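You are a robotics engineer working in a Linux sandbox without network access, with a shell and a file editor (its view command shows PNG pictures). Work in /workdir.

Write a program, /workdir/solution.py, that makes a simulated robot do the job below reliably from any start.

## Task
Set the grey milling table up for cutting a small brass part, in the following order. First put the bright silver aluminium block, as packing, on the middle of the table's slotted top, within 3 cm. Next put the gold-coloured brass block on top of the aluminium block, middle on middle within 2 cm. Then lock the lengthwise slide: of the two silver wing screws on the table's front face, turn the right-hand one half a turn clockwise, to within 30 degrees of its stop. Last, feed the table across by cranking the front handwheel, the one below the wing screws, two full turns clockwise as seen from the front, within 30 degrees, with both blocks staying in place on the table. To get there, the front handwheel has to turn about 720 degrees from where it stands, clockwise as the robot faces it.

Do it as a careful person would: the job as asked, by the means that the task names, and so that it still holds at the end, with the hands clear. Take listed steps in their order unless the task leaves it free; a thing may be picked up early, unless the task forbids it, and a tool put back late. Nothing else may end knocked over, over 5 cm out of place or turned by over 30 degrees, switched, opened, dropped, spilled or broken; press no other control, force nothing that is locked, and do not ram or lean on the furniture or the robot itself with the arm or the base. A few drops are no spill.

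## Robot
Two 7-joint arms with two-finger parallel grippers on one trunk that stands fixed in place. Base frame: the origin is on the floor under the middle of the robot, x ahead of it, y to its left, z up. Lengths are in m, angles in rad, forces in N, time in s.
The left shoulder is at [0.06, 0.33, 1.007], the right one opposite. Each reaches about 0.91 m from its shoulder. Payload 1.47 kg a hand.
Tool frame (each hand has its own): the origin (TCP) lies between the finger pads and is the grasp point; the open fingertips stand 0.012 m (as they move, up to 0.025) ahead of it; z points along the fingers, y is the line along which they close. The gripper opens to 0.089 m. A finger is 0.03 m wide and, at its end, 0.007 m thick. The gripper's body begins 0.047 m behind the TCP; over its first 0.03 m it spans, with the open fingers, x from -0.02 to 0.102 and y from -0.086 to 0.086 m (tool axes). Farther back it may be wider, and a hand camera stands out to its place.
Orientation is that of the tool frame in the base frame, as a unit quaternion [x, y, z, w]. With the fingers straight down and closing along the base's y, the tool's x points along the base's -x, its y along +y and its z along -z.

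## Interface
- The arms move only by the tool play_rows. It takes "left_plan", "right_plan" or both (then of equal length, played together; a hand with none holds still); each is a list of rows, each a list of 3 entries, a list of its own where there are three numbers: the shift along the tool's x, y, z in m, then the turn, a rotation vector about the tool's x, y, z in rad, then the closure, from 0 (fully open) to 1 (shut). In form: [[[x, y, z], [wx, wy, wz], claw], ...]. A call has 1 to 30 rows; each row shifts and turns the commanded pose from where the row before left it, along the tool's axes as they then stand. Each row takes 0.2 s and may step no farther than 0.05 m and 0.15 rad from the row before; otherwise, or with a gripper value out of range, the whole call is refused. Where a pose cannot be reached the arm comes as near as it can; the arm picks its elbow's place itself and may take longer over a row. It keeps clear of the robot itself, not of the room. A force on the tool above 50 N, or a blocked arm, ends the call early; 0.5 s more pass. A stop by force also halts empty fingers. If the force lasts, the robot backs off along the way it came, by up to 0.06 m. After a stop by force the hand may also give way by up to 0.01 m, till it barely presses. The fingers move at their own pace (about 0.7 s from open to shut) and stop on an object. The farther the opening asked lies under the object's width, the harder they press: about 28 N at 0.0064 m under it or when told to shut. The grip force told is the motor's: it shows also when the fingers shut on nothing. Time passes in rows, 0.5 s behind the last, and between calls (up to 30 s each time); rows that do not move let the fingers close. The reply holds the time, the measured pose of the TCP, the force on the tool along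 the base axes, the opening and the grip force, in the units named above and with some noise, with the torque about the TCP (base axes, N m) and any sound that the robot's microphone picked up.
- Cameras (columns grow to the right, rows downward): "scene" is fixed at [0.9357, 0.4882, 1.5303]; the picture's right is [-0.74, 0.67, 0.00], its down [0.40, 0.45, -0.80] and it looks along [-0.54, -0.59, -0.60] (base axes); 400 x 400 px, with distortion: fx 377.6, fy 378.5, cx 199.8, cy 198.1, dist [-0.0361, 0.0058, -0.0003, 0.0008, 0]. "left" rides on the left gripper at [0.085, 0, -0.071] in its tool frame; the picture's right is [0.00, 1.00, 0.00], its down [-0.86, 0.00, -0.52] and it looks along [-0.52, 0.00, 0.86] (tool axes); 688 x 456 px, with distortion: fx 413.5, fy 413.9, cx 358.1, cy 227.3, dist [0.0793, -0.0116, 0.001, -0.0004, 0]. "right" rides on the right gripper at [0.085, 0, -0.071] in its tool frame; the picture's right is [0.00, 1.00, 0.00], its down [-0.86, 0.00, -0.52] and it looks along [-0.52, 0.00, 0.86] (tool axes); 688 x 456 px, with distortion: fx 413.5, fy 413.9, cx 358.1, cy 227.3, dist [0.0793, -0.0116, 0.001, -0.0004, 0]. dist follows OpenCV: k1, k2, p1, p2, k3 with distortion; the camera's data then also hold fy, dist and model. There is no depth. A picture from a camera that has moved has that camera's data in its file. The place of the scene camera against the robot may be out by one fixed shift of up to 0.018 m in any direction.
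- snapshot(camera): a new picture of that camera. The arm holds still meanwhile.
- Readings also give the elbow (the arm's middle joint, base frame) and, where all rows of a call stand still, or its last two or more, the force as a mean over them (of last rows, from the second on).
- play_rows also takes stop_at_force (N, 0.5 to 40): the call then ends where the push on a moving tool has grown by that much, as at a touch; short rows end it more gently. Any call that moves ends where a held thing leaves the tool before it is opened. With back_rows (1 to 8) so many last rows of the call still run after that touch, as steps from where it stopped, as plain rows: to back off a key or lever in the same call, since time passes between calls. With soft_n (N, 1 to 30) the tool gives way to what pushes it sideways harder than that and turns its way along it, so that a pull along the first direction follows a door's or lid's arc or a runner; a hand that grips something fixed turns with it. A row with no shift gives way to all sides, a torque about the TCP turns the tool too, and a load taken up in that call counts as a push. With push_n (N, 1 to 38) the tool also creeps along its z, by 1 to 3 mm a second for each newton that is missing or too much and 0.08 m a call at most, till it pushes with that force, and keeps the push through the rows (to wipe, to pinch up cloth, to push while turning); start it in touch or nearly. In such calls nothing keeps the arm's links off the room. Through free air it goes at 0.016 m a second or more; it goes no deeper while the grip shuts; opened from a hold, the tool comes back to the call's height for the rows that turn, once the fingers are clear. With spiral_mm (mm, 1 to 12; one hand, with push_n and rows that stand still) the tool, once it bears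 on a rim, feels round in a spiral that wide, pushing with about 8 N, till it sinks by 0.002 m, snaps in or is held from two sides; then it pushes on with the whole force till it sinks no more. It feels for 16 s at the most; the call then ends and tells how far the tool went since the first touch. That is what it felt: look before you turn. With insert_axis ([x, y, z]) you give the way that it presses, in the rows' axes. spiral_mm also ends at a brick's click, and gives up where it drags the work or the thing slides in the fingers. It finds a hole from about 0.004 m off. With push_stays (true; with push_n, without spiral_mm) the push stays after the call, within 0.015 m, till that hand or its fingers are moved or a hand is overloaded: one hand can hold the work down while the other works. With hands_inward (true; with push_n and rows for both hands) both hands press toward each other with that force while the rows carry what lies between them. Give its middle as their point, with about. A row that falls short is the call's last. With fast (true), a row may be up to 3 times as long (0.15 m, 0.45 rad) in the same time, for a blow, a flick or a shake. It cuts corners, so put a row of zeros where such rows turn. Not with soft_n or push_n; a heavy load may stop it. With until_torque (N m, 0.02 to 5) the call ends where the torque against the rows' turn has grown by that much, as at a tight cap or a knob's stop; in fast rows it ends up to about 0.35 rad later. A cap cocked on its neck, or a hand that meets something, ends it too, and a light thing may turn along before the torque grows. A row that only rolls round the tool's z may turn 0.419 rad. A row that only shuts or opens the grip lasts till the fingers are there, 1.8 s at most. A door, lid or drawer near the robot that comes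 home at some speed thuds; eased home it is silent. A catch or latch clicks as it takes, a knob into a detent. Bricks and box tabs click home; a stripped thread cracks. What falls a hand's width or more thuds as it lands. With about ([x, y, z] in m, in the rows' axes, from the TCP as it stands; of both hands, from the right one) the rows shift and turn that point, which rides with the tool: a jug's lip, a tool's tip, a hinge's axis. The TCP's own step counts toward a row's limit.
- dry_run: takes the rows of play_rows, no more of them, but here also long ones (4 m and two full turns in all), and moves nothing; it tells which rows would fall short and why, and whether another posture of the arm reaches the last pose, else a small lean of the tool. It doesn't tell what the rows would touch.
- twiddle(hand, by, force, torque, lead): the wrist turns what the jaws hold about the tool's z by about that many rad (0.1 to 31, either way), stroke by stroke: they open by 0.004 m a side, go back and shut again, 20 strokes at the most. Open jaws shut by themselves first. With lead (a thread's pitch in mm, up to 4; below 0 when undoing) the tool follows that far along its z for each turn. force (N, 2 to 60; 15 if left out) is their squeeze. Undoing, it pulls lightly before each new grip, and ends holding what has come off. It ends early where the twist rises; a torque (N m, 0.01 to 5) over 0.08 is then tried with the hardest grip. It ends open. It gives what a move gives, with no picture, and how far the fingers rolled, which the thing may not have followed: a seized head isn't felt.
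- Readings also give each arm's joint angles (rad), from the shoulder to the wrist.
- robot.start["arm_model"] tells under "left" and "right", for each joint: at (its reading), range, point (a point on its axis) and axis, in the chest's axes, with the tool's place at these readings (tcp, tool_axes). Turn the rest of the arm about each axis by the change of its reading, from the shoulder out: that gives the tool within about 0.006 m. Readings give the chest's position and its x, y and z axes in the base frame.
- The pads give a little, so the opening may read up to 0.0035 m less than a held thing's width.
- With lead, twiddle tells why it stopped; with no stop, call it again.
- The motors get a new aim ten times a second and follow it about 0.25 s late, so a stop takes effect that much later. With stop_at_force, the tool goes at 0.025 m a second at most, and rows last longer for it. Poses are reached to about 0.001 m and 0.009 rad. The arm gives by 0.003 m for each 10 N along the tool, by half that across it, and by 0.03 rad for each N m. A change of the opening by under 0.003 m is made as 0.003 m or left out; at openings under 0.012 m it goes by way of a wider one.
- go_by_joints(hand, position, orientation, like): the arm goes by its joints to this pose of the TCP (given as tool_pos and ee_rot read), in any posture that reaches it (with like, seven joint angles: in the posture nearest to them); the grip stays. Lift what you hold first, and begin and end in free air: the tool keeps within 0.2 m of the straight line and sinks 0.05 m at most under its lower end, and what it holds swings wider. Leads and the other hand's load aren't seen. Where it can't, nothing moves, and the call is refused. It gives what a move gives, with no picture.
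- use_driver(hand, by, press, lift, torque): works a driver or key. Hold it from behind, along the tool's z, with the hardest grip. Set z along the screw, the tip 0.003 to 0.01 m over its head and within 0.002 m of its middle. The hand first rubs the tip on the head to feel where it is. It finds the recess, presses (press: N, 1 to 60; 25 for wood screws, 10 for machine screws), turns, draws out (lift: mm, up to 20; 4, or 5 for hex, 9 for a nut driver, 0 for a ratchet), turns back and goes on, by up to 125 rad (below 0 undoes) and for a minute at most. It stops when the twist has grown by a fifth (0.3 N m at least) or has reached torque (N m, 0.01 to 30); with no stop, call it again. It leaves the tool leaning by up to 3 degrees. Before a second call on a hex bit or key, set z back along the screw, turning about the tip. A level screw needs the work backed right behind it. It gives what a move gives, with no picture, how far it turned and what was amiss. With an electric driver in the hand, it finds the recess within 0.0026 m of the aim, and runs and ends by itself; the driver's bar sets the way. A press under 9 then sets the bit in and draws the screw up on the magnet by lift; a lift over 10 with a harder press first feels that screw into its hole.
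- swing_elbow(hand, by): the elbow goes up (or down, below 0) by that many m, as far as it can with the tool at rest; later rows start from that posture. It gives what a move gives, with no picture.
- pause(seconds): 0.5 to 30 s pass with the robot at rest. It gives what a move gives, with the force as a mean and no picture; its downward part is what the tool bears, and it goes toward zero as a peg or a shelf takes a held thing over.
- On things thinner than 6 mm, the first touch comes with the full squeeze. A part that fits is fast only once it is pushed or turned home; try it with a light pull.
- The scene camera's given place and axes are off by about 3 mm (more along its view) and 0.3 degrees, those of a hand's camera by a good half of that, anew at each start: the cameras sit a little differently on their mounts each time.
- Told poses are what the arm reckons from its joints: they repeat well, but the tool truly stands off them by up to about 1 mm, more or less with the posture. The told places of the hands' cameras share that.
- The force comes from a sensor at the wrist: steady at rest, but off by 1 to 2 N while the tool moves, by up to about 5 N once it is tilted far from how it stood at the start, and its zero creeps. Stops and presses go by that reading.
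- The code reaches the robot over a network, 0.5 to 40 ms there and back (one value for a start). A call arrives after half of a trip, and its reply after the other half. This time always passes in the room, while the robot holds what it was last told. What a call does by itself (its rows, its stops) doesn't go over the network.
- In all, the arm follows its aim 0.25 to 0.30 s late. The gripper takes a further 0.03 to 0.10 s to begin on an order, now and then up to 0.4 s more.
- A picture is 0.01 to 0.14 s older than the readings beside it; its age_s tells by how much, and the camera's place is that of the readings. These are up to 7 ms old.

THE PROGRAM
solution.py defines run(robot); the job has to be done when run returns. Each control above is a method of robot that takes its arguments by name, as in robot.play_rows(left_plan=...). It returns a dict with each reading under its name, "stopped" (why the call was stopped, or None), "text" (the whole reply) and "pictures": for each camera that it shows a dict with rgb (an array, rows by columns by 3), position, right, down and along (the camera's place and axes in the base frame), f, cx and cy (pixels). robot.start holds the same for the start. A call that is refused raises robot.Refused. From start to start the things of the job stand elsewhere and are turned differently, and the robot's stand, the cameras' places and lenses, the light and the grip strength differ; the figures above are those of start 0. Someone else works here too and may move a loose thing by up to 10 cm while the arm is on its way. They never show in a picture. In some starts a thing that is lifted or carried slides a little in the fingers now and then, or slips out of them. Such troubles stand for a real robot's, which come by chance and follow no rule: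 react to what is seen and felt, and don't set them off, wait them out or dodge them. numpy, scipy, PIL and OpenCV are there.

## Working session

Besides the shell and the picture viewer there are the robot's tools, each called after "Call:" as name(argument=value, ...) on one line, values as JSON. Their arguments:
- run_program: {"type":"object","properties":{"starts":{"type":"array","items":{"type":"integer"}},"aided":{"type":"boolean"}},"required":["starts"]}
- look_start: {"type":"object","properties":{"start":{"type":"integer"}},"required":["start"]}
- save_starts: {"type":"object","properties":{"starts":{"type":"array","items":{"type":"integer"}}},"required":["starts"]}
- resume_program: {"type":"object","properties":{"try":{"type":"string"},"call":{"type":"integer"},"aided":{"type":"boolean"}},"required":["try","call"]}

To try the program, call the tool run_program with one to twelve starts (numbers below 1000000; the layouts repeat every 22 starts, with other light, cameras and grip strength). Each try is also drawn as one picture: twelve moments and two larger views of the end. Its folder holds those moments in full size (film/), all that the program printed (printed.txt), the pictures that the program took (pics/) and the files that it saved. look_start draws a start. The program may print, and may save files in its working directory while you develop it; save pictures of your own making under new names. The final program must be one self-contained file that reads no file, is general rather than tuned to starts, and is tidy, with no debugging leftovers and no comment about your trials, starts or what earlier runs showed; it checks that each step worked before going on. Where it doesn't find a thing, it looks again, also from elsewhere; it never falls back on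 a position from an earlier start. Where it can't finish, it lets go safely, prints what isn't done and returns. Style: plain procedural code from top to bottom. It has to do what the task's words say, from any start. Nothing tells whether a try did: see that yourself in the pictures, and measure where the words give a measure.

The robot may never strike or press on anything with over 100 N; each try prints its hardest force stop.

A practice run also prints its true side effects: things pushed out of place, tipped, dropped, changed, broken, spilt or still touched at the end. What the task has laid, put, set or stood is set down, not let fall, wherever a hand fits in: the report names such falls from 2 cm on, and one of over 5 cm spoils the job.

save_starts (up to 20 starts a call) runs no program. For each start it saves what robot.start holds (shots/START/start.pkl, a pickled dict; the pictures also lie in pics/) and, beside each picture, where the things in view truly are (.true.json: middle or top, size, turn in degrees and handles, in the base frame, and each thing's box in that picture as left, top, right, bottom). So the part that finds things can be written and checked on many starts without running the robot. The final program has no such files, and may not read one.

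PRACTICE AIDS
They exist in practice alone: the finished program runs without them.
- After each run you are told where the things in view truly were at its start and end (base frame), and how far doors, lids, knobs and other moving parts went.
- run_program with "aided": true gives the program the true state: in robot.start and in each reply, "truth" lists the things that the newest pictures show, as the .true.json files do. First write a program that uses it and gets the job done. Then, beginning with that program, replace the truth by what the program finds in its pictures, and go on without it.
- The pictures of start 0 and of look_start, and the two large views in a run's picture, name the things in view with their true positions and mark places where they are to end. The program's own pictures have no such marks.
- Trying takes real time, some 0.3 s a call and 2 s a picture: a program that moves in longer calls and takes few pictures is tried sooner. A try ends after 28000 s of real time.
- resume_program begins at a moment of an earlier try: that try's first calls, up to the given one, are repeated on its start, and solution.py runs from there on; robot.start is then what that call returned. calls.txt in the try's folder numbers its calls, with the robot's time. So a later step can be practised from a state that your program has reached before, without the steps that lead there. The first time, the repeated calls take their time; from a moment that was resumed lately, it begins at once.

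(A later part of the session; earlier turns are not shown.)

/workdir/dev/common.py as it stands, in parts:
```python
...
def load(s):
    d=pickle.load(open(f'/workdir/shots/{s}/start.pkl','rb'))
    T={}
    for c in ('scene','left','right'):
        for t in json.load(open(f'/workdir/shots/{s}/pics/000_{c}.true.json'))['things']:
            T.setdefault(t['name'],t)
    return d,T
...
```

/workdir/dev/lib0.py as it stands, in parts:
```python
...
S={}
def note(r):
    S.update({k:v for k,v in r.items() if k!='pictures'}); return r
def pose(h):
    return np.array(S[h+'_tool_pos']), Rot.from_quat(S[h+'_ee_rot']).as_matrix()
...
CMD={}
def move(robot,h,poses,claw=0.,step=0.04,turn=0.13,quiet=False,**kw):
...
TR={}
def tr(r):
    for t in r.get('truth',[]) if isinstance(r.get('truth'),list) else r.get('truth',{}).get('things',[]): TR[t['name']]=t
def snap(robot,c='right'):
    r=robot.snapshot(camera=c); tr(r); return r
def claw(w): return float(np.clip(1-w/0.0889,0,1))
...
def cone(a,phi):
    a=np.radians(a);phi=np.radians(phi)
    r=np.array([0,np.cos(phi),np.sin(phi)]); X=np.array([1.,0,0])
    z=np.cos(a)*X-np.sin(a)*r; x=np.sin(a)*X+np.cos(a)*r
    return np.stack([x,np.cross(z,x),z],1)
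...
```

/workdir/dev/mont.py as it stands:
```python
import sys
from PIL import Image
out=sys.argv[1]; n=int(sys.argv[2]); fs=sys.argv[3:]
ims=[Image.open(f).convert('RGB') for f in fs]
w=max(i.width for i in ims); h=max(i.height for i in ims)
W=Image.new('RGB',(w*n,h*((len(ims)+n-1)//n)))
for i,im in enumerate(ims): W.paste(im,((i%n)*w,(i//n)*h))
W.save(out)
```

```bash
cd /workdir; head -48 runs/010_start4/printed.txt | cut -c1-220; echo; head -40 runs/010_start17/printed.txt | cut -c1-220
```

```text
right err mm [-0.2  0.2 -0.5] deg [ 0.2  0.1 -0.1] q [0.87, -0.73, -0.49, 1.66, -0.37, 2.12, -2.84] F [-0.3, 0.1, -0.3] w 0.0 t 2.0
GRIP 16.8
left err mm [0. 0. 0.] deg [-0.1 -0.1 -0. ] q [-0.21, -0.76, 0.58, 2.34, 0.22, 0.8, 0.27] F [-0.1, -0.1, 0.1] w 0.05 t 7.8
left err mm [ 0.1 -0.6  0.7] deg [-0.   0.   0.1] q [-0.94, -0.3, 1.48, 1.73, -0.11, 0.86, 0.68] F [0.1, 0.1, 0.2] w 0.0848 t 9.4
left err mm [-0.   0.8  0.4] deg [-0.1 -0.1 -0.1] q [-0.7, -1.23, 1.48, 2.5, -0.16, -0.05, 1.45] F [-0.2, 0.1, 0.4] w 0.0848 t 11.5
left err mm [-0.4 -1.1 -0.5] deg [ 0.1 -0.1 -0.2] q [-1.27, -0.88, 1.88, 1.58, -0.31, 0.98, 0.64] F [-0.3, -0.2, -0.1] w 0.0848 t 13.7
left err mm [-0.6 -0.5 -0.1] deg [-0.1 -0.   0.3] q [-1.14, -0.44, 1.74, 2.13, -0.05, 0.17, 0.93] F [-0.5, -0.1, 0.4] w 0.0443 t 15.8
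left err mm [-0.  -0.2 -0.8] deg [ 0.1 -0.1  0.2] q [-1.41, -0.49, 1.97, 2.06, -0.01, 0.12, 0.9] F [0.5, 0.0, 0.7] w 0.0443 t 17.2
  in now 0.0 T [0.02, 0.01, 0.0] Ftool [ 0.8  0.1 -0.1] w 0.0443 0.1 elbow [0.0831, 0.169, 1.2562]
left err mm [-0.1 -0.3 -1.2] deg [ 0.3  0.1 -0.2] q [-1.42, -0.48, 1.98, 2.06, -0.01, 0.11, 0.89] F [0.0, -0.4, -2.1] w 0.0324 t 19.4
  shut now 0.0 T [0.0, 0.08, -0.01] Ftool [-1.6 -0.   1.4] w 0.0324 22.7 elbow [0.084, 0.17, 1.2569]
left err mm [-0.1  0.8 -0.2] deg [0.2 0.5 0.3] q [-1.43, -0.87, 1.96, 1.61, -0.26, 0.83, 0.68] F [-1.9, 4.0, -1.1] w 0.0324 t 22.0
  turned now 47.8 T [-0.05, 0.21, -0.03] Ftool [-3.7 -2.5  0.9] w 0.0324 22.6 elbow [0.075, 0.088, 1.1801]
left err mm [ 0.1  1.1 -1.6] deg [-0.  -0.  -0.1] q [-1.42, -0.87, 1.96, 1.62, -0.26, 0.81, 0.69] F [-0.3, 0.0, 0.3] w 0.0405 t 24.9
  open now 47.8 T [-0.01, 0.02, -0.02] Ftool [-0.  -0.2 -0.4] w 0.0405 0.0 elbow [0.073, 0.0879, 1.18]
left err mm [-0.1 -0.7  0.6] deg [-0.  -0.  -0.1] q [-1.34, -0.84, 1.92, 1.61, -0.26, 0.89, 0.69] F [-0.1, 0.1, 0.2] w 0.0405 t 26.2
  out now 47.7 T [-0.02, 0.03, -0.01] Ftool [ 0.  -0.2 -0.1] w 0.0405 0.1 elbow [0.056, 0.094, 1.1879]
left err mm [-0.9 -0.7  0.6] deg [ 0.2 -0.1 -0.2] q [-1.11, -0.56, 1.69, 2.17, -0.1, 0.09, 1.03] F [-0.3, -0.2, -0.1] w 0.0332 t 28.2
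left err mm [ 0.2 -0.9  0.1] deg [ 0.3  0.  -0.3] q [-1.34, -0.6, 1.88, 2.09, -0.08, 0.04, 1.02] F [0.0, 0.0, 0.1] w 0.0332 t 29.8
  in now 47.7 T [0.0, 0.02, 0.01] Ftool [ 0.1  0.  -0.1] w 0.0332 0.1 elbow [0.0679, 0.144, 1.2391]
left err mm [0.  0.4 1.1] deg [ 0.2 -0.1 -0.2] q [-1.34, -0.6, 1.88, 2.09, -0.09, 0.04, 1.02] F [-1.6, 2.3, 2.5] w 0.0111 t 31.3
  shut now 76.2 T [0.02, 0.02, 0.0] Ftool [ 1.4 -1.8 -3. ] w 0.0111 22.5 elbow [0.067, 0.145, 1.24]
left err mm [ 0.1 -0.3  0.7] deg [-0.4 -0.1  0.2] q [-1.38, -0.98, 1.91, 1.64, -0.36, 0.78, 0.67] F [0.4, 2.3, 0.6] w 0.0116 t 34.4
  140 now 76.2 T [-0.32, 0.1, -0.01] Ftool [-0.9 -1.9  1.1] w 0.0116 22.5 elbow [0.061, 0.072, 1.156]
left err mm [-0.4 -2.3  2.2] deg [-1.  -0.1 -0.4] q [-1.43, -1.24, 1.94, 1.47, -0.59, 1.03, 0.36] F [0.1, -0.4, 3.0] w 0.0173 t 37.9
  182 now 154.1 T [-0.58, -0.01, 0.02] Ftool [ 0.3 -3.  -0.1] w 0.0173 22.8 elbow [0.0672, 0.0429, 1.0839]
left err mm [-0.6 -3.2  2. ] deg [-0.5  0.1 -0.4] q [-1.42, -1.13, 1.95, 1.5, -0.52, 0.97, 0.48] F [1.7, -3.0, 2.9] w 0.0119 t 39.3
  back now 154.1 T [-0.25, 0.1, -0.06] Ftool [ 3.9 -2.1 -0.7] w 0.0119 22.9 elbow [0.0681, 0.052, 1.114]
left err mm [-0.6 -3.2  2.2] deg [-1.   0.1 -0.5] q [-1.42, -1.13, 1.95, 1.5, -0.52, 0.97, 0.48] F [-0.2, -0.1, 0.2] w 0.0165 t 41.3
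  open now 154.1 T [-0.01, 0.03, 0.0] Ftool [ 0.  -0.2 -0.2] w 0.0165 0.1 elbow [0.0681, 0.0528, 1.115]
left err mm [-0.1 -1.4  1.1] deg [0.3 0.1 0. ] q [-1.36, -1.13, 1.96, 1.48, -0.5, 1.06, 0.46] F [-0.2, -0.1, 0.0] w 0.0165 t 42.5
  out now 154.2 T [0.01, 0.0, -0.03] Ftool [-0.   0.  -0.2] w 0.0165 0.0 elbow [0.0522, 0.0519, 1.113]
left err mm [-0.1 -1.2  0.8] deg [ 0.3 -0.  -0.3] q [-1.28, -0.86, 1.9, 1.58, -0.34, 0.98, 0.65] F [-0.1, 0.1, 0.2] w 0.0497 t 44.3
left err mm [ 0.1 -1.1  2.9] deg [ 0.1  0.1 -0.3] q [-0.7, -1.22, 1.46, 2.49, -0.28, -0.04, 1.53] F [-0.2, -0.2, 0.5] w 0.0845 t 46.4
left err mm [-0.4 -0.9  1.9] deg [0.4 0.1 0. ] q [-0.35, -0.57, 1.09, 2.56, -0.34, 0.26, 1.13] F [0.0, 0.0, 0.5] w 0.0356 t 48.4
left err mm [ 0.  -1.2  1.8] deg [0.4 0.1 0. ] q [-0.78, -0.53, 1.42, 2.5, -0.43, 0.09, 1.21] F [0.2, 0.3, 0.0] w 0.0356 t 50.0
left err mm [0.3 0.1 1.6] deg [0.4 0.1 0. ] q [-0.78, -0.53, 1.42, 2.5, -0.42, 0.09, 1.21] F [-0.4, 2.7, 0.2] w 0.0159 t 51.6
  crank now 154.2 T [0.01, 0.06, 0.13] Ftool [-0.1 -2.7 -0.4] w 0.0159 23.0 elbow [-0.0049, 0.193, 1.2629]
left err mm [ 0.  -0.5  1.3] deg [ 0.4 -0.1  0.3] q [-0.84, -0.51, 1.56, 2.31, -0.42, 0.27, 1.25] F [0.0, 2.9, 1.3] w 0.0159 t 55.8
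  crank now 154.2 T [0.02, 0.05, 0.1] Ftool [ 1.  -2.9 -0.8] w 0.0159 23.1 elbow [0.004, 0.1901, 1.2628]
left err mm [-0.1 -0.4  0.6] deg [ 0.3  0.5 -0.1] q [-0.78, -0.52, 1.42, 2.5, -0.44, 0.09, 1.22] F [1.3, 1.7, -4.3] w 0.0159 t 59.9
  crank now 154.2 T [0.02, 0.16, -0.06] Ftool [-2.3 -1.7  3.9] w 0.0159 23.2 elbow [-0.0031, 0.1939, 1.264]
left err mm [-0.1  0.1  3.4] deg [0.3 0.1 0.2] q [-0.83, -0.5, 1.55, 2.31, -0.44, 0.27, 1.26] F [-1.2, 3.9, 0.7] w 0.0159 t 64.1
  crank now 154.2 T [0.01, 0.05, 0.04] Ftool [-0.3 -3.9 -1.3] w 0.0159 22.6 elbow [0.005, 0.192, 1.2649]
left err mm [0.  0.1 1.7] deg [0.4 0.5 0. ] q [-0.78, -0.52, 1.41, 2.5, -0.46, 0.1, 1.23] F [0.6, 2.6, -4.2] w 0.0159 t 68.4
  crank now 154.2 T [0.02, 0.21, -0.04] Ftool [-2.7 -2.6  3.3] w 0.0159 23.2 elbow [-0.0021, 0.1959, 1.2661]
left err mm [ 0.  -1.4  1.8] deg [ 0.2 -0.2 -0.1] q [-0.78, -0.53, 1.42, 2.5, -0.46, 0.09, 1.24] F [-0.2, 0.0, 0.3] w 0.0356 t 69.5
left err mm [-0.6 -0.6  1.4] deg [ 0.  -0.2 -0.1] q [-0.22, -0.59, 0.99, 2.58, -0.34, 0.31, 1.13] F [0.0, 0.2, 0.1] w 0.0356 t 70.7

right err mm [-1.1 -0.6  0. ] deg [ 0.1  0.  -0.1] q [0.86, -0.73, -0.48, 1.66, -0.37, 2.12, -2.85] F [0.1, 0.4, 0.2] w 0.0 t 2.2
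GRIP 22.4
left err mm [-0.2 -0.7  0.6] deg [ 0.  -0.2 -0. ] q [0.0, -0.68, 0.43, 2.34, -0.02, 0.79, 0.45] F [0.2, -0.1, 0.0] w 0.05 t 8.0
left err mm [-1.9 -0.5  1.3] deg [ 0.1 -0.2 -0.1] q [-0.21, -0.09, 0.67, 1.81, -0.35, 0.79, 0.65] F [0.2, 0.0, -0.4] w 0.0848 t 10.3
left err mm [-1.2  1.1  0.8] deg [-0.1  0.  -0.1] q [-0.92, -1.21, 1.42, 2.66, -0.25, -0.42, 1.42] F [0.6, 0.5, -0.2] w 0.0848 t 12.6
left err mm [-1.4 -0.3  0.6] deg [0.1 0.  0. ] q [-1.28, -0.74, 1.79, 1.84, -0.47, 0.74, 0.66] F [0.0, 0.0, -0.1] w 0.0848 t 15.6
left err mm [-1.4 -0.4 -0. ] deg [-0.2  0.1  0.1] q [-1.37, -0.23, 1.77, 2.21, -0.26, 0.06, 0.86] F [0.0, 0.5, -0.1] w 0.0436 t 17.8
left err mm [-1.  -0.6  0.9] deg [-0.1  0.1  0.1] q [-1.77, -0.31, 2.17, 2.13, -0.14, 0.01, 0.77] F [0.1, 0.4, -0.2] w 0.0436 t 19.2
  in now 0.0 T [-0.04, -0.01, -0.05] Ftool [-0.  -0.4  0.1] w 0.0436 0.1 elbow [0.1261, 0.223, 1.2771]
left err mm [-0.8 -0.3  0.6] deg [-0.1  0.1  0.1] q [-1.78, -0.31, 2.17, 2.13, -0.14, 0.01, 0.77] F [0.0, 0.3, 0.0] w 0.0324 t 20.6
  shut now 0.0 T [0.0, -0.02, -0.05] Ftool [ 0.  -0.3 -0. ] w 0.0324 28.5 elbow [0.1269, 0.223, 1.2769]
left err mm [-0.7 -0.6  0.7] deg [0.2 0.1 0.2] q [-1.52, -0.75, 1.93, 1.81, -0.41, 0.6, 0.69] F [-1.2, 1.3, -0.4] w 0.0324 t 23.1
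  turned now 49.7 T [0.03, 0.03, 0.02] Ftool [-1.6 -0.8 -0.1] w 0.0324 27.7 elbow [0.0981, 0.1141, 1.209]
left err mm [-0.6 -1.5  1.4] deg [ 0.1  0.1 -0.1] q [-1.52, -0.75, 1.93, 1.81, -0.41, 0.59, 0.69] F [0.5, 0.1, -0.2] w 0.0403 t 24.3
  open now 49.7 T [0.01, 0.02, 0.02] Ftool [0.2 0.  0.5] w 0.0403 0.1 elbow [0.097, 0.1149, 1.2091]
left err mm [-0.8 -0.7  1.5] deg [ 0.1  0.1 -0.1] q [-1.39, -0.71, 1.87, 1.83, -0.42, 0.67, 0.7] F [0.5, 0.5, -0.4] w 0.0403 t 25.6
  out now 49.7 T [-0.01, 0.0, -0.02] Ftool [-0.1 -0.1  0.8] w 0.0403 0.0 elbow [0.073, 0.122, 1.2199]
left err mm [-1.1 -1.4  0.7] deg [-0.1  0.2 -0.4] q [-1.31, -0.38, 1.69, 2.25, -0.33, -0.07, 1.0] F [0.3, 0.1, 0.0] w 0.0331 t 27.6
left err mm [-0.4 -1.2  0.9] deg [ 0.1  0.1 -0.3] q [-1.64, -0.43, 1.98, 2.15, -0.31, -0.11, 0.99] F [0.1, 0.4, -0.1] w 0.0331 t 29.2
  in now 49.7 T [-0.03, -0.02, -0.06] Ftool [ 0.  -0.4  0.1] w 0.0331 0.1 elbow [0.117, 0.1921, 1.2641]
left err mm [-0.4 -0.2  1.5] deg [-0.1  0.  -0.2] q [-1.63, -0.43, 1.98, 2.16, -0.31, -0.11, 0.99] F [-0.7, 1.7, 2.3] w 0.0112 t 30.8
  shut now 75.7 T [-0.04, -0.01, -0.07] Ftool [ 1.7 -1.3 -2.1] w 0.0112 27.5 elbow [0.1171, 0.1921, 1.2652]
left err mm [-0.9 -1.   1.3] deg [-0.6 -0.   0.2] q [-1.46, -0.87, 1.87, 1.84, -0.55, 0.55, 0.74] F [-1.5, 2.5, -0.5] w 0.0115 t 33.8
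  140 now 75.7 T [-0.31, 0.05, 0.03] Ftool [-2.7 -1.3  0.1] w 0.0115 27.8 elbow [0.0852, 0.0931, 1.1848]
left err mm [-1.  -1.9  1.9] deg [-1.2 -0.1 -0.1] q [-1.47, -1.17, 1.89, 1.72, -0.76, 0.78, 0.5] F [0.1, 0.4, -0.4] w 0.014 t 37.3
  182 now 163.2 T [-0.66, -0.15, -0.08] Ftool [-0.3  0.4  0.3] w 0.014 27.8 elbow [0.0809, 0.0499, 1.1071]
left err mm [-0.6 -2.4  1. ] deg [-0.1  0.1 -0.2] q [-1.47, -1.06, 1.88, 1.74, -0.67, 0.72, 0.58] F [0.6, 0.2, -0.3] w 0.0112 t 38.7
  back now 163.2 T [0.06, 0.03, -0.01] Ftool [0.1 0.2 0.6] w 0.0112 27.7 elbow [0.0831, 0.062, 1.135]
left err mm [-0.6 -2.4  1.8] deg [-0.1  0.1 -0.2] q [-1.47, -1.06, 1.88, 1.74, -0.67, 0.72, 0.57] F [0.0, 0.0, -0.5] w 0.0173 t 39.9
  open now 163.2 T [0.04, -0.07, -0.01] Ftool [-0.1  0.5  0.1] w 0.0173 0.0 elbow [0.0831, 0.063, 1.1359]
left err mm [-0.7 -1.3  1.8] deg [-0.1  0.1 -0.2] q [-1.38, -1.04, 1.88, 1.77, -0.65, 0.78, 0.56] F [0.2, 0.2, -0.2] w 0.0173 t 41.0
  out now 163.2 T [0.0, -0.01, -0.01] Ftool [-0.1  0.1  0.3] w 0.0173 0.1 elbow [0.0591, 0.064, 1.1421]
left err mm [-1.5 -2.8  2.1] deg [ 0.1 -0.  -0.1] q [-1.29, -0.73, 1.81, 1.83, -0.49, 0.75, 0.67] F [0.0, -0.2, -0.2] w 0.0504 t 42.6
left err mm [-1.  -1.6  2.5] deg [-0.  -0.1 -0.2] q [-0.93, -1.23, 1.4, 2.65, -0.31, -0.42, 1.48] F [0.3, 0.2, -0.3] w 0.0851 t 44.9
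left err mm [-0.5 -1.5  1.8] deg [-0.1  0.1 -0.3] q [-0.33, -0.45, 0.73, 2.65, -0.68, 0.07, 1.12] F [0.2, 0.1, -0.3] w 0.0364 t 46.9
left err mm [-0.2 -1.5  2.3] deg [-0.   0.1 -0.3] q [-1.0, -0.42, 1.3, 2.54, -0.8, -0.11, 1.27] F [0.1, 0.1, 0.0] w 0.0364 t 48.5
left err mm [-0.3 -1.1  2.1] deg [ 0.   0.1 -0.1] q [-1.0, -0.42, 1.3, 2.54, -0.8, -0.11, 1.27] F [0.0, 0.8, -0.2] w 0.016 t 50.0
  crank now 163.2 T [0.0, 0.01, 0.01] Ftool [-0.1 -0.8  0.1] w 0.016 28.1 elbow [0.045, 0.2131, 1.2801]
left err mm [-0.5  0.6  2.9] deg [ 0.  -0.   0.3] q [-0.88, -0.32, 1.33, 2.4, -0.86, 0.13, 1.39] F [-2.2, 4.8, -0.4] w 0.016 t 54.2
  crank now 163.2 T [0.02, -0.02, 0.04] Ftool [-1.8 -4.8 -1.4] w 0.016 27.9 elbow [0.048, 0.2351, 1.2889]
```

```bash
cd /workdir; head -24 runs/010_start4/calls.txt | tr '\n' ';'; cat dev/lib0.py > solution.py; cat >> solution.py <<'E'
def run(robot):
    note(robot.start); tr(robot.start)
    H='left'
    s=np.array([0.629,-0.041,0.981])
    def at(a,phi,depth,rad):
        R=cone(a,phi); f=np.radians(phi)
        return s+[depth,rad*np.cos(f),rad*np.sin(f)]-R[:,2]*0.025,R
    def st(tag,goal=None):
        p,R=pose(H)
        print(tag,'now',TR['right wing screw']['now'],'T',S[H+'_ft_torque'][0],'F',S[H+'_contact_force'],'w',S[H+'_gripper_width'],'e',np.round((p-CMD[H][0])*1e3,1))
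    a,depth,rad=34,-0.013,-0.005
    p,R=at(a,82,depth,rad)
    move(robot,H,[(p-R[:,2]*0.04,R)],claw(0.033),quiet=True)
    move(robot,H,[(p,R)],claw(0.033),step=0.01,quiet=True); st('in')
    move(robot,H,[(p,R)]*3,1.,quiet=True); st('shut')
    move(robot,H,[at(a,f,depth,rad) for f in range(85,141,5)],1.,quiet=True); st('140')
    for f0 in range(140,190,10):
        move(robot,H,[at(a,f,depth,rad) for f in (f0+3,f0+7,f0+10)],1.,quiet=True); snap(robot,H); st(f0+10)
    move(robot,H,[at(a,f,depth,rad) for f in range(186,165,-4)],1.,quiet=True); st('back')
    move(robot,H,[CMD[H]]*2,claw(0.017),quiet=True); st('open')
    p,R=CMD[H]; move(robot,H,[(p-R[:,2]*0.04,R)],claw(0.017),step=0.015,quiet=True); st('out')
E
```

```text
1 2.0 s play_rows;2 7.8 s play_rows;3 9.4 s play_rows;4 9.4 s snapshot;5 11.5 s play_rows;6 11.5 s snapshot;7 13.7 s play_rows;8 13.7 s snapshot;9 15.8 s play_rows;10 15.8 s snapshot;11 17.2 s play_rows;12 19.4 s play_rows;13 22.0 s play_rows;14 22.0 s snapshot;15 24.9 s play_rows;16 26.2 s play_rows;17 26.2 s snapshot;18 28.2 s play_rows;19 28.2 s snapshot;20 29.8 s play_rows;21 31.3 s play_rows;22 31.3 s snapshot;23 34.4 s play_rows;24 37.9 s play_rows;
```

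Call:
resume_program(try="runs/010_start4", call=17, aided=true)

```text
start 4: the program ran to its end; ended at 46 s after 17 calls; force stops 0; side effects: none; picture: runs/011_start4/film.png
truly, at the start (base frame, m): aluminium block middle [0.51, -0.2, 0.895], turned -90.0 degrees; slotted table top top [0.715, -0.003, 1.012], turned -90.0 degrees; brass block middle [0.493, -0.115, 0.892], turned -90.0 degrees; right wing screw middle [0.613, -0.041, 0.981], turned to 0.0 degrees (shut 0.0, open 180.0); front handwheel middle [0.547, 0.011, 0.946], turned to -0.1 degrees (shut 0.0, open 360.0); front handwheel grip middle [0.504, 0.042, 0.934], turned to 0.0 degrees (shut 0.0, open 360.0); left wing screw middle [0.614, 0.05, 0.981], turned to 0.0 degrees (shut 0.0, open 180.0); slotted table middle [0.715, -0.011, 0.995], slid to -0.0 (shut -0.095, open 0.115); saddle middle [0.714, 0.005, 0.966], slid to -0.0 (shut -0.025, open 0.075); long board middle [0.637, -0.046, 0.897], turned -90.0 degrees; cross slide table middle [0.693, 0.005, 0.94], turned -90.0 degrees; nylon offcut middle [0.531, 0.342, 0.881], turned -65.0 degrees
truly, at the end (base frame, m): aluminium block middle [0.51, -0.2, 0.895], turned -90.0 degrees; slotted table top top [0.714, -0.003, 1.012], turned -90.0 degrees; brass block middle [0.493, -0.115, 0.892], turned -90.0 degrees; right wing screw middle [0.613, -0.04, 0.981], turned to 164.4 degrees (shut 0.0, open 180.0); front handwheel middle [0.547, 0.012, 0.946], turned to -0.2 degrees (shut 0.0, open 360.0); long board middle [0.637, -0.046, 0.897], turned -90.0 degrees; left wing screw middle [0.613, 0.05, 0.981], turned to 0.0 degrees (shut 0.0, open 180.0); front handwheel grip middle [0.504, 0.042, 0.934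], turned to 0.0 degrees (shut 0.0, open 360.0); slotted table middle [0.714, -0.011, 0.995], slid to -0.0 (shut -0.095, open 0.115); cross slide table middle [0.693, 0.005, 0.94], turned -90.0 degrees; saddle middle [0.714, 0.006, 0.966], slid to -0.0 (shut -0.025, open 0.075); mitred board middle [0.725, 0.032, 0.897], turned -90.0 degrees; end handwheel middle [0.714, -0.278, 0.989], turned to 0.0 degrees (shut 0.0, open 360.0); steel bush middle [0.51, -0.31, 0.895], turned -90.0 degrees; wide bench drawer middle [0.641, -0.218, 0.768], slid to 0.0 (shut 0.0, open 0.3); end handwheel grip middle [0.732, -0.321, 0.962], turned to -0.0 degrees (shut 0.0, open 360.0)
truly, parts that move: right wing screw turns from 0 (shut) to 180 (open) degrees: 0 at the start, 0 to 164.4 on the way, 164.4 at the end; front handwheel turns from 0 (shut) to 360 (open) degrees: -0.1 at the start, -0.2 to -0.1 on the way, -0.2 at the end; front handwheel grip turns from 0 (shut) to 360 (open) degrees: 0 at the start, 0 to 0 on the way, 0 at the end; left wing screw turns from 0 (shut) to 180 (open) degrees: 0 at the start, 0 to 0 on the way, 0 at the end; slotted table slides from -95 (shut) to 115 (open) mm: -0 at the start, -0 to -0 on the way, -0 at the end; saddle slides from -25 (shut) to 75 (open) mm: -0 at the start, -0 to -0 on the way, -0 at the end; long bolt's clamp plate slides from 0 (shut) to 76 (open) mm: 31.5 at the start, 31.5 to 31.5 on the way, 31.5 at the end; end handwheel turns from 0 (shut) to 360 (open) degrees: 0 at the start, 0 to 0 on the way, 0 at the end
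in now 47.7 T 0.0 F [0.3, 0.0, 0.5] w 0.0332 e [ 0.   0.2 -0.3]
shut now 47.7 T -0.01 F [-0.5, -0.6, -2.3] w 0.0116 e [ 0.1  0.2 -1.3]
140 now 47.7 T -0.54 F [1.2, -0.7, 0.3] w 0.0116 e [ 0.7 -0.9  1.5]
150 now 140.9 T -0.53 F [1.5, -2.4, 0.3] w 0.0116 e [ 1.  -1.2  1.3]
160 now 150.5 T -0.67 F [4.6, -3.0, 0.5] w 0.0116 e [ 0.8 -1.5  1.2]
170 now 158.8 T -0.87 F [4.6, -3.8, 0.3] w 0.0119 e [ 0.8 -2.3  1.1]
180 now 163.4 T -0.85 F [5.9, -7.4, 0.4] w 0.014 e [ 0.2 -5.   1.3]
190 now 164.4 T -0.84 F [7.8, -10.9, 0.4] w 0.0159 e [-0.2 -8.9  0.8]
back now 164.4 T -0.01 F [4.4, -7.9, 0.3] w 0.0111 e [-0.4 -6.2  1.9]
open now 164.4 T 0.04 F [-0.3, 0.0, 2.6] w 0.0167 e [ 0.  -6.3  1.4]
out now 164.4 T -0.02 F [0.0, 0.0, 0.3] w 0.0173 e [ 0.1 -0.6 -0.5]
```

```bash
cd /workdir; ls runs/010_start4/pics/*_left.png | tr '\n' ' '; python dev/mont.py view/m1.png 2 $(ls runs/010_start4/pics/*_left.png | sed -n '1,5p;7p;11p;13p')
```

```text
runs/010_start4/pics/000_left.png runs/010_start4/pics/005_left.png runs/010_start4/pics/007_left.png runs/010_start4/pics/010_left.png runs/010_start4/pics/012_left.png runs/010_start4/pics/017_left.png runs/010_start4/pics/021_left.png runs/010_start4/pics/023_left.png runs/010_start4/pics/027_left.png runs/010_start4/pics/031_left.png runs/010_start4/pics/035_left.png runs/010_start4/pics/039_left.png runs/010_start4/pics/041_left.png runs/010_start4/pics/054_left.png runs/010_start4/pics/056_left.png 
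```

View /workdir/view/m1.png

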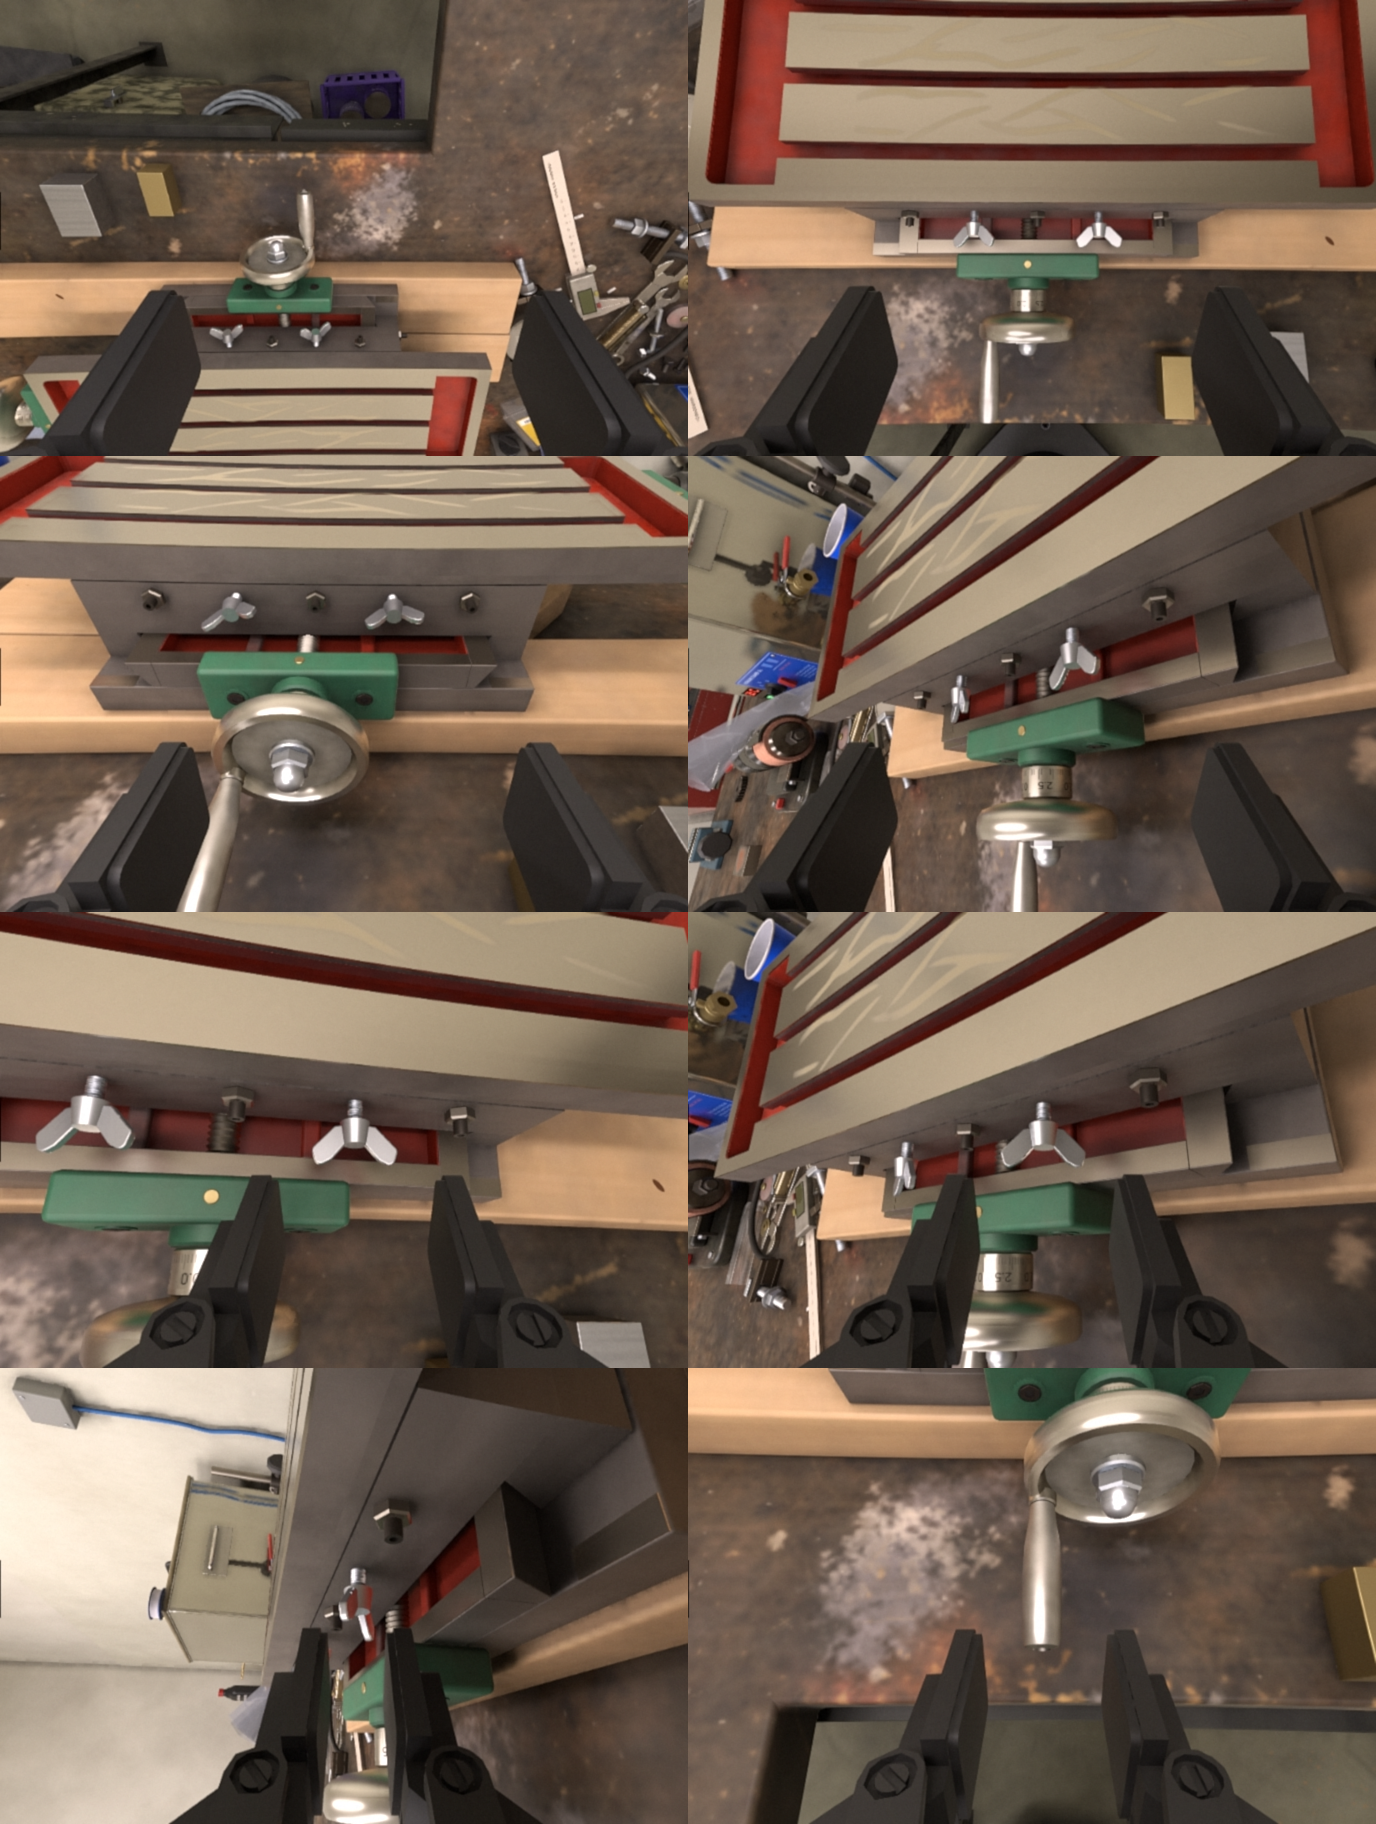

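```bash
cd /workdir; cat runs/010_start4/pics/005_left.json; echo; python - <<'E'
import json,glob,numpy as np,sys
sys.path.insert(0,'dev')
from common import *
from scipy.spatial.transform import Rotation as Rot
for s in range(0,12):
    d,T=load(s)
    for h in ('left','right'):
        p=d['pictures'][h]; R=Rot.from_quat(d[h+'_ee_rot']).as_matrix()
        print(s,h,np.round(R.T@(np.array(p['position'])-d[h+'_tool_pos']),4),np.round(R.T@p['along'],3),round(p['f'],1),round(p['cx'],1),round(p['cy'],1),p['dist'][:2],p['rgb'].shape)
print(d['pictures']['left'].keys())
E
cat shots/0/pics/000_right.true.json | head -c 1500
```

```text
{"position": [0.5727, -0.0006, 1.2782], "right": [0.0007, -1.0, 0.0017], "down": [-0.988, -0.001, -0.1545], "along": [0.1545, -0.0016, -0.988], "f": 413.5, "cx": 358.1, "cy": 227.3, "fy": 413.9, "dist": [0.0793, -0.0116, 0.001, -0.0004, 0], "model": "radial", "age_s": 0.027}
0 left [ 0.0862 -0.0002 -0.071 ] [-0.517  0.001  0.856] 413.5 358.1 227.3 [ 0.0793 -0.0116] (456, 688, 3)
0 right [ 0.0851  0.0003 -0.0701] [-0.516  0.001  0.856] 413.5 358.1 227.3 [ 0.0793 -0.0116] (456, 688, 3)
1 left [ 0.0839  0.0006 -0.071 ] [-0.517 -0.     0.856] 413.5 358.1 227.3 [ 0.0793 -0.0116] (456, 688, 3)
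1 right [ 0.085  -0.0003 -0.0695] [-0.517  0.001  0.856] 413.5 358.1 227.3 [ 0.0793 -0.0116] (456, 688, 3)
2 left [ 0.0855  0.0005 -0.0711] [-0.517  0.003  0.856] 413.5 358.1 227.3 [ 0.0793 -0.0116] (456, 688, 3)
2 right [ 0.0851  0.0001 -0.0699] [-0.517  0.003  0.856] 413.5 358.1 227.3 [ 0.0793 -0.0116] (456, 688, 3)
3 left [ 0.0845  0.0002 -0.0708] [-0.518 -0.001  0.855] 413.5 358.1 227.3 [ 0.0793 -0.0116] (456, 688, 3)
3 right [ 0.0847 -0.0001 -0.0699] [-0.517 -0.001  0.856] 413.5 358.1 227.3 [ 0.0793 -0.0116] (456, 688, 3)
4 left [ 0.0854  0.001  -0.0712] [-0.518 -0.     0.856] 413.5 358.1 227.3 [ 0.0793 -0.0116] (456, 688, 3)
4 right [ 0.0849 -0.     -0.0697] [-0.518  0.     0.855] 413.5 358.1 227.3 [ 0.0793 -0.0116] (456, 688, 3)
5 left [ 0.0851 -0.0008 -0.0712] [-0.515 -0.001  0.857] 413.5 358.1 227.3 [ 0.0793 -0.0116] (456, 688, 3)
5 right [ 0.0853 -0.0004 -0.0701] [-0.516 -0.     0.856] 413.5 358.1 227.3 [ 0.0793 -0.0116] (456, 688, 3)
6 left [ 0.0859  0.0005 -0.071 ] [-0.517  0.     0.856] 413.5 358.1 227.3 [ 0.0793 -0.0116] (456, 688, 3)
6 right [ 0.0849  0.0003 -0.0698] [-0.518 -0.001  0.855] 413.5 358.1 227.3 [ 0.0793 -0.0116] (456, 688, 3)
7 left [ 0.0852  0.001  -0.0708] [-0.517  0.     0.856] 413.5 358.1 227.3 [ 0.0793 -0.0116] (456, 688, 3)
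7 right [ 0.0848 -0.0001 -0.0698] [-0.516  0.001  0.856] 413.5 358.1 227.3 [ 0.0793 -0.0116] (456, 688, 3)
8 left [ 0.0852 -0.0013 -0.0708] [-0.517 -0.     0.856] 413.5 358.1 227.3 [ 0.0793 -0.0116] (456, 688, 3)
8 right [ 0.0854  0.     -0.07  ] [-0.518 -0.001  0.856] 413.5 358.1 227.3 [ 0.0793 -0.0116] (456, 688, 3)
9 left [ 0.0848 -0.     -0.0709] [-0.519 -0.     0.855] 413.5 358.1 227.3 [ 0.0793 -0.0116] (456, 688, 3)
9 right [ 0.0847 -0.0002 -0.0703] [-0.519  0.     0.855] 413.5 358.1 227.3 [ 0.0793 -0.0116] (456, 688, 3)
10 left [ 0.0857 -0.0006 -0.0711] [-0.517 -0.     0.856] 413.5 358.1 227.3 [ 0.0793 -0.0116] (456, 688, 3)
10 right [ 0.0853  0.     -0.0701] [-0.516 -0.001  0.856] 413.5 358.1 227.3 [ 0.0793 -0.0116] (456, 688, 3)
11 left [ 0.0857 -0.0007 -0.0708] [-0.516 -0.     0.856] 413.5 358.1 227.3 [ 0.0793 -0.0116] (456, 688, 3)
11 right [ 0.0855  0.     -0.0698] [-0.517  0.     0.856] 413.5 358.1 227.3 [ 0.0793 -0.0116] (456, 688, 3)
dict_keys(['position', 'right', 'down', 'along', 'f', 'cx', 'cy', 'fy', 'dist', 'model', 'age_s', 'rgb'])
{"time_s": 0.0, "things": [{"name": "aluminium block", "centre": [0.514, -0.139, 0.895], "size": [0.04, 0.06, 0.03], "yaw": -71.0, "tilt": 0, "foot_top_z": [0.88, 0.91], "box": [338, 205, 394, 276]}, {"name": "slotted table top", "top": [0.715, 0.047, 1.012], "size": [0.34, 0.16], "yaw": -90.0}, {"name": "brass block", "centre": [0.491, -0.071, 0.892], "size": [0.025, 0.05, 0.025], "yaw": -90.0, "tilt": 0, "foot_top_z": [0.88, 0.905], "box": [417, 193, 451, 248]}, {"name": "right wing screw", "centre": [0.614, 0.009, 0.981], "handles": [[0.608, 0.009, 0.981]], "moves": "turns", "axis": [1.0, 0.0, 0.0], "pivot": [0.629, 0.009, 0.981], "now": 0.0, "shut_open": [0.0, 180.0], "box": [504, 370, 520, 390]}, {"name": "front handwheel",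 "centre": [0.547, 0.061, 0.946], "handles": [[0.501, 0.092, 0.934]], "moves": "turns", "axis": [1.0, 0.0, 0.0], "pivot": [0.574, 0.061, 0.946], "now": -0.1, "shut_open": [0.0, 360.0], "box": [533, 268, 626, 330]}, {"name": "steel bush", "centre": [0.51, -0.26, 0.895], "size": [0.032, 0.032, 0.03], "yaw": -90.0, "tilt": 0, "foot_top_z": [0.88, 0.91], "box": [230, 218, 267, 258]}, {"name": "front handwheel grip", "centre": [0.504, 0.092, 0.934], "moves": "turns", "axis": [-1.0, 0.0, 0.0], "pivot": [0.537, 0.092, 0.934], "now": 0.0, "shut_open": [0.0, 360.0], "box": [600, 224, 637, 285]}, {"name": "left wing screw", "centre": [0.614, 0.1, 0.981], "handles": [[0.608, 0.1, 0.981]], "moves": "turns", "axis": [1.0, 0.0, 0.0], "pivot": [0.629, 0.1, 0.981], "n
```

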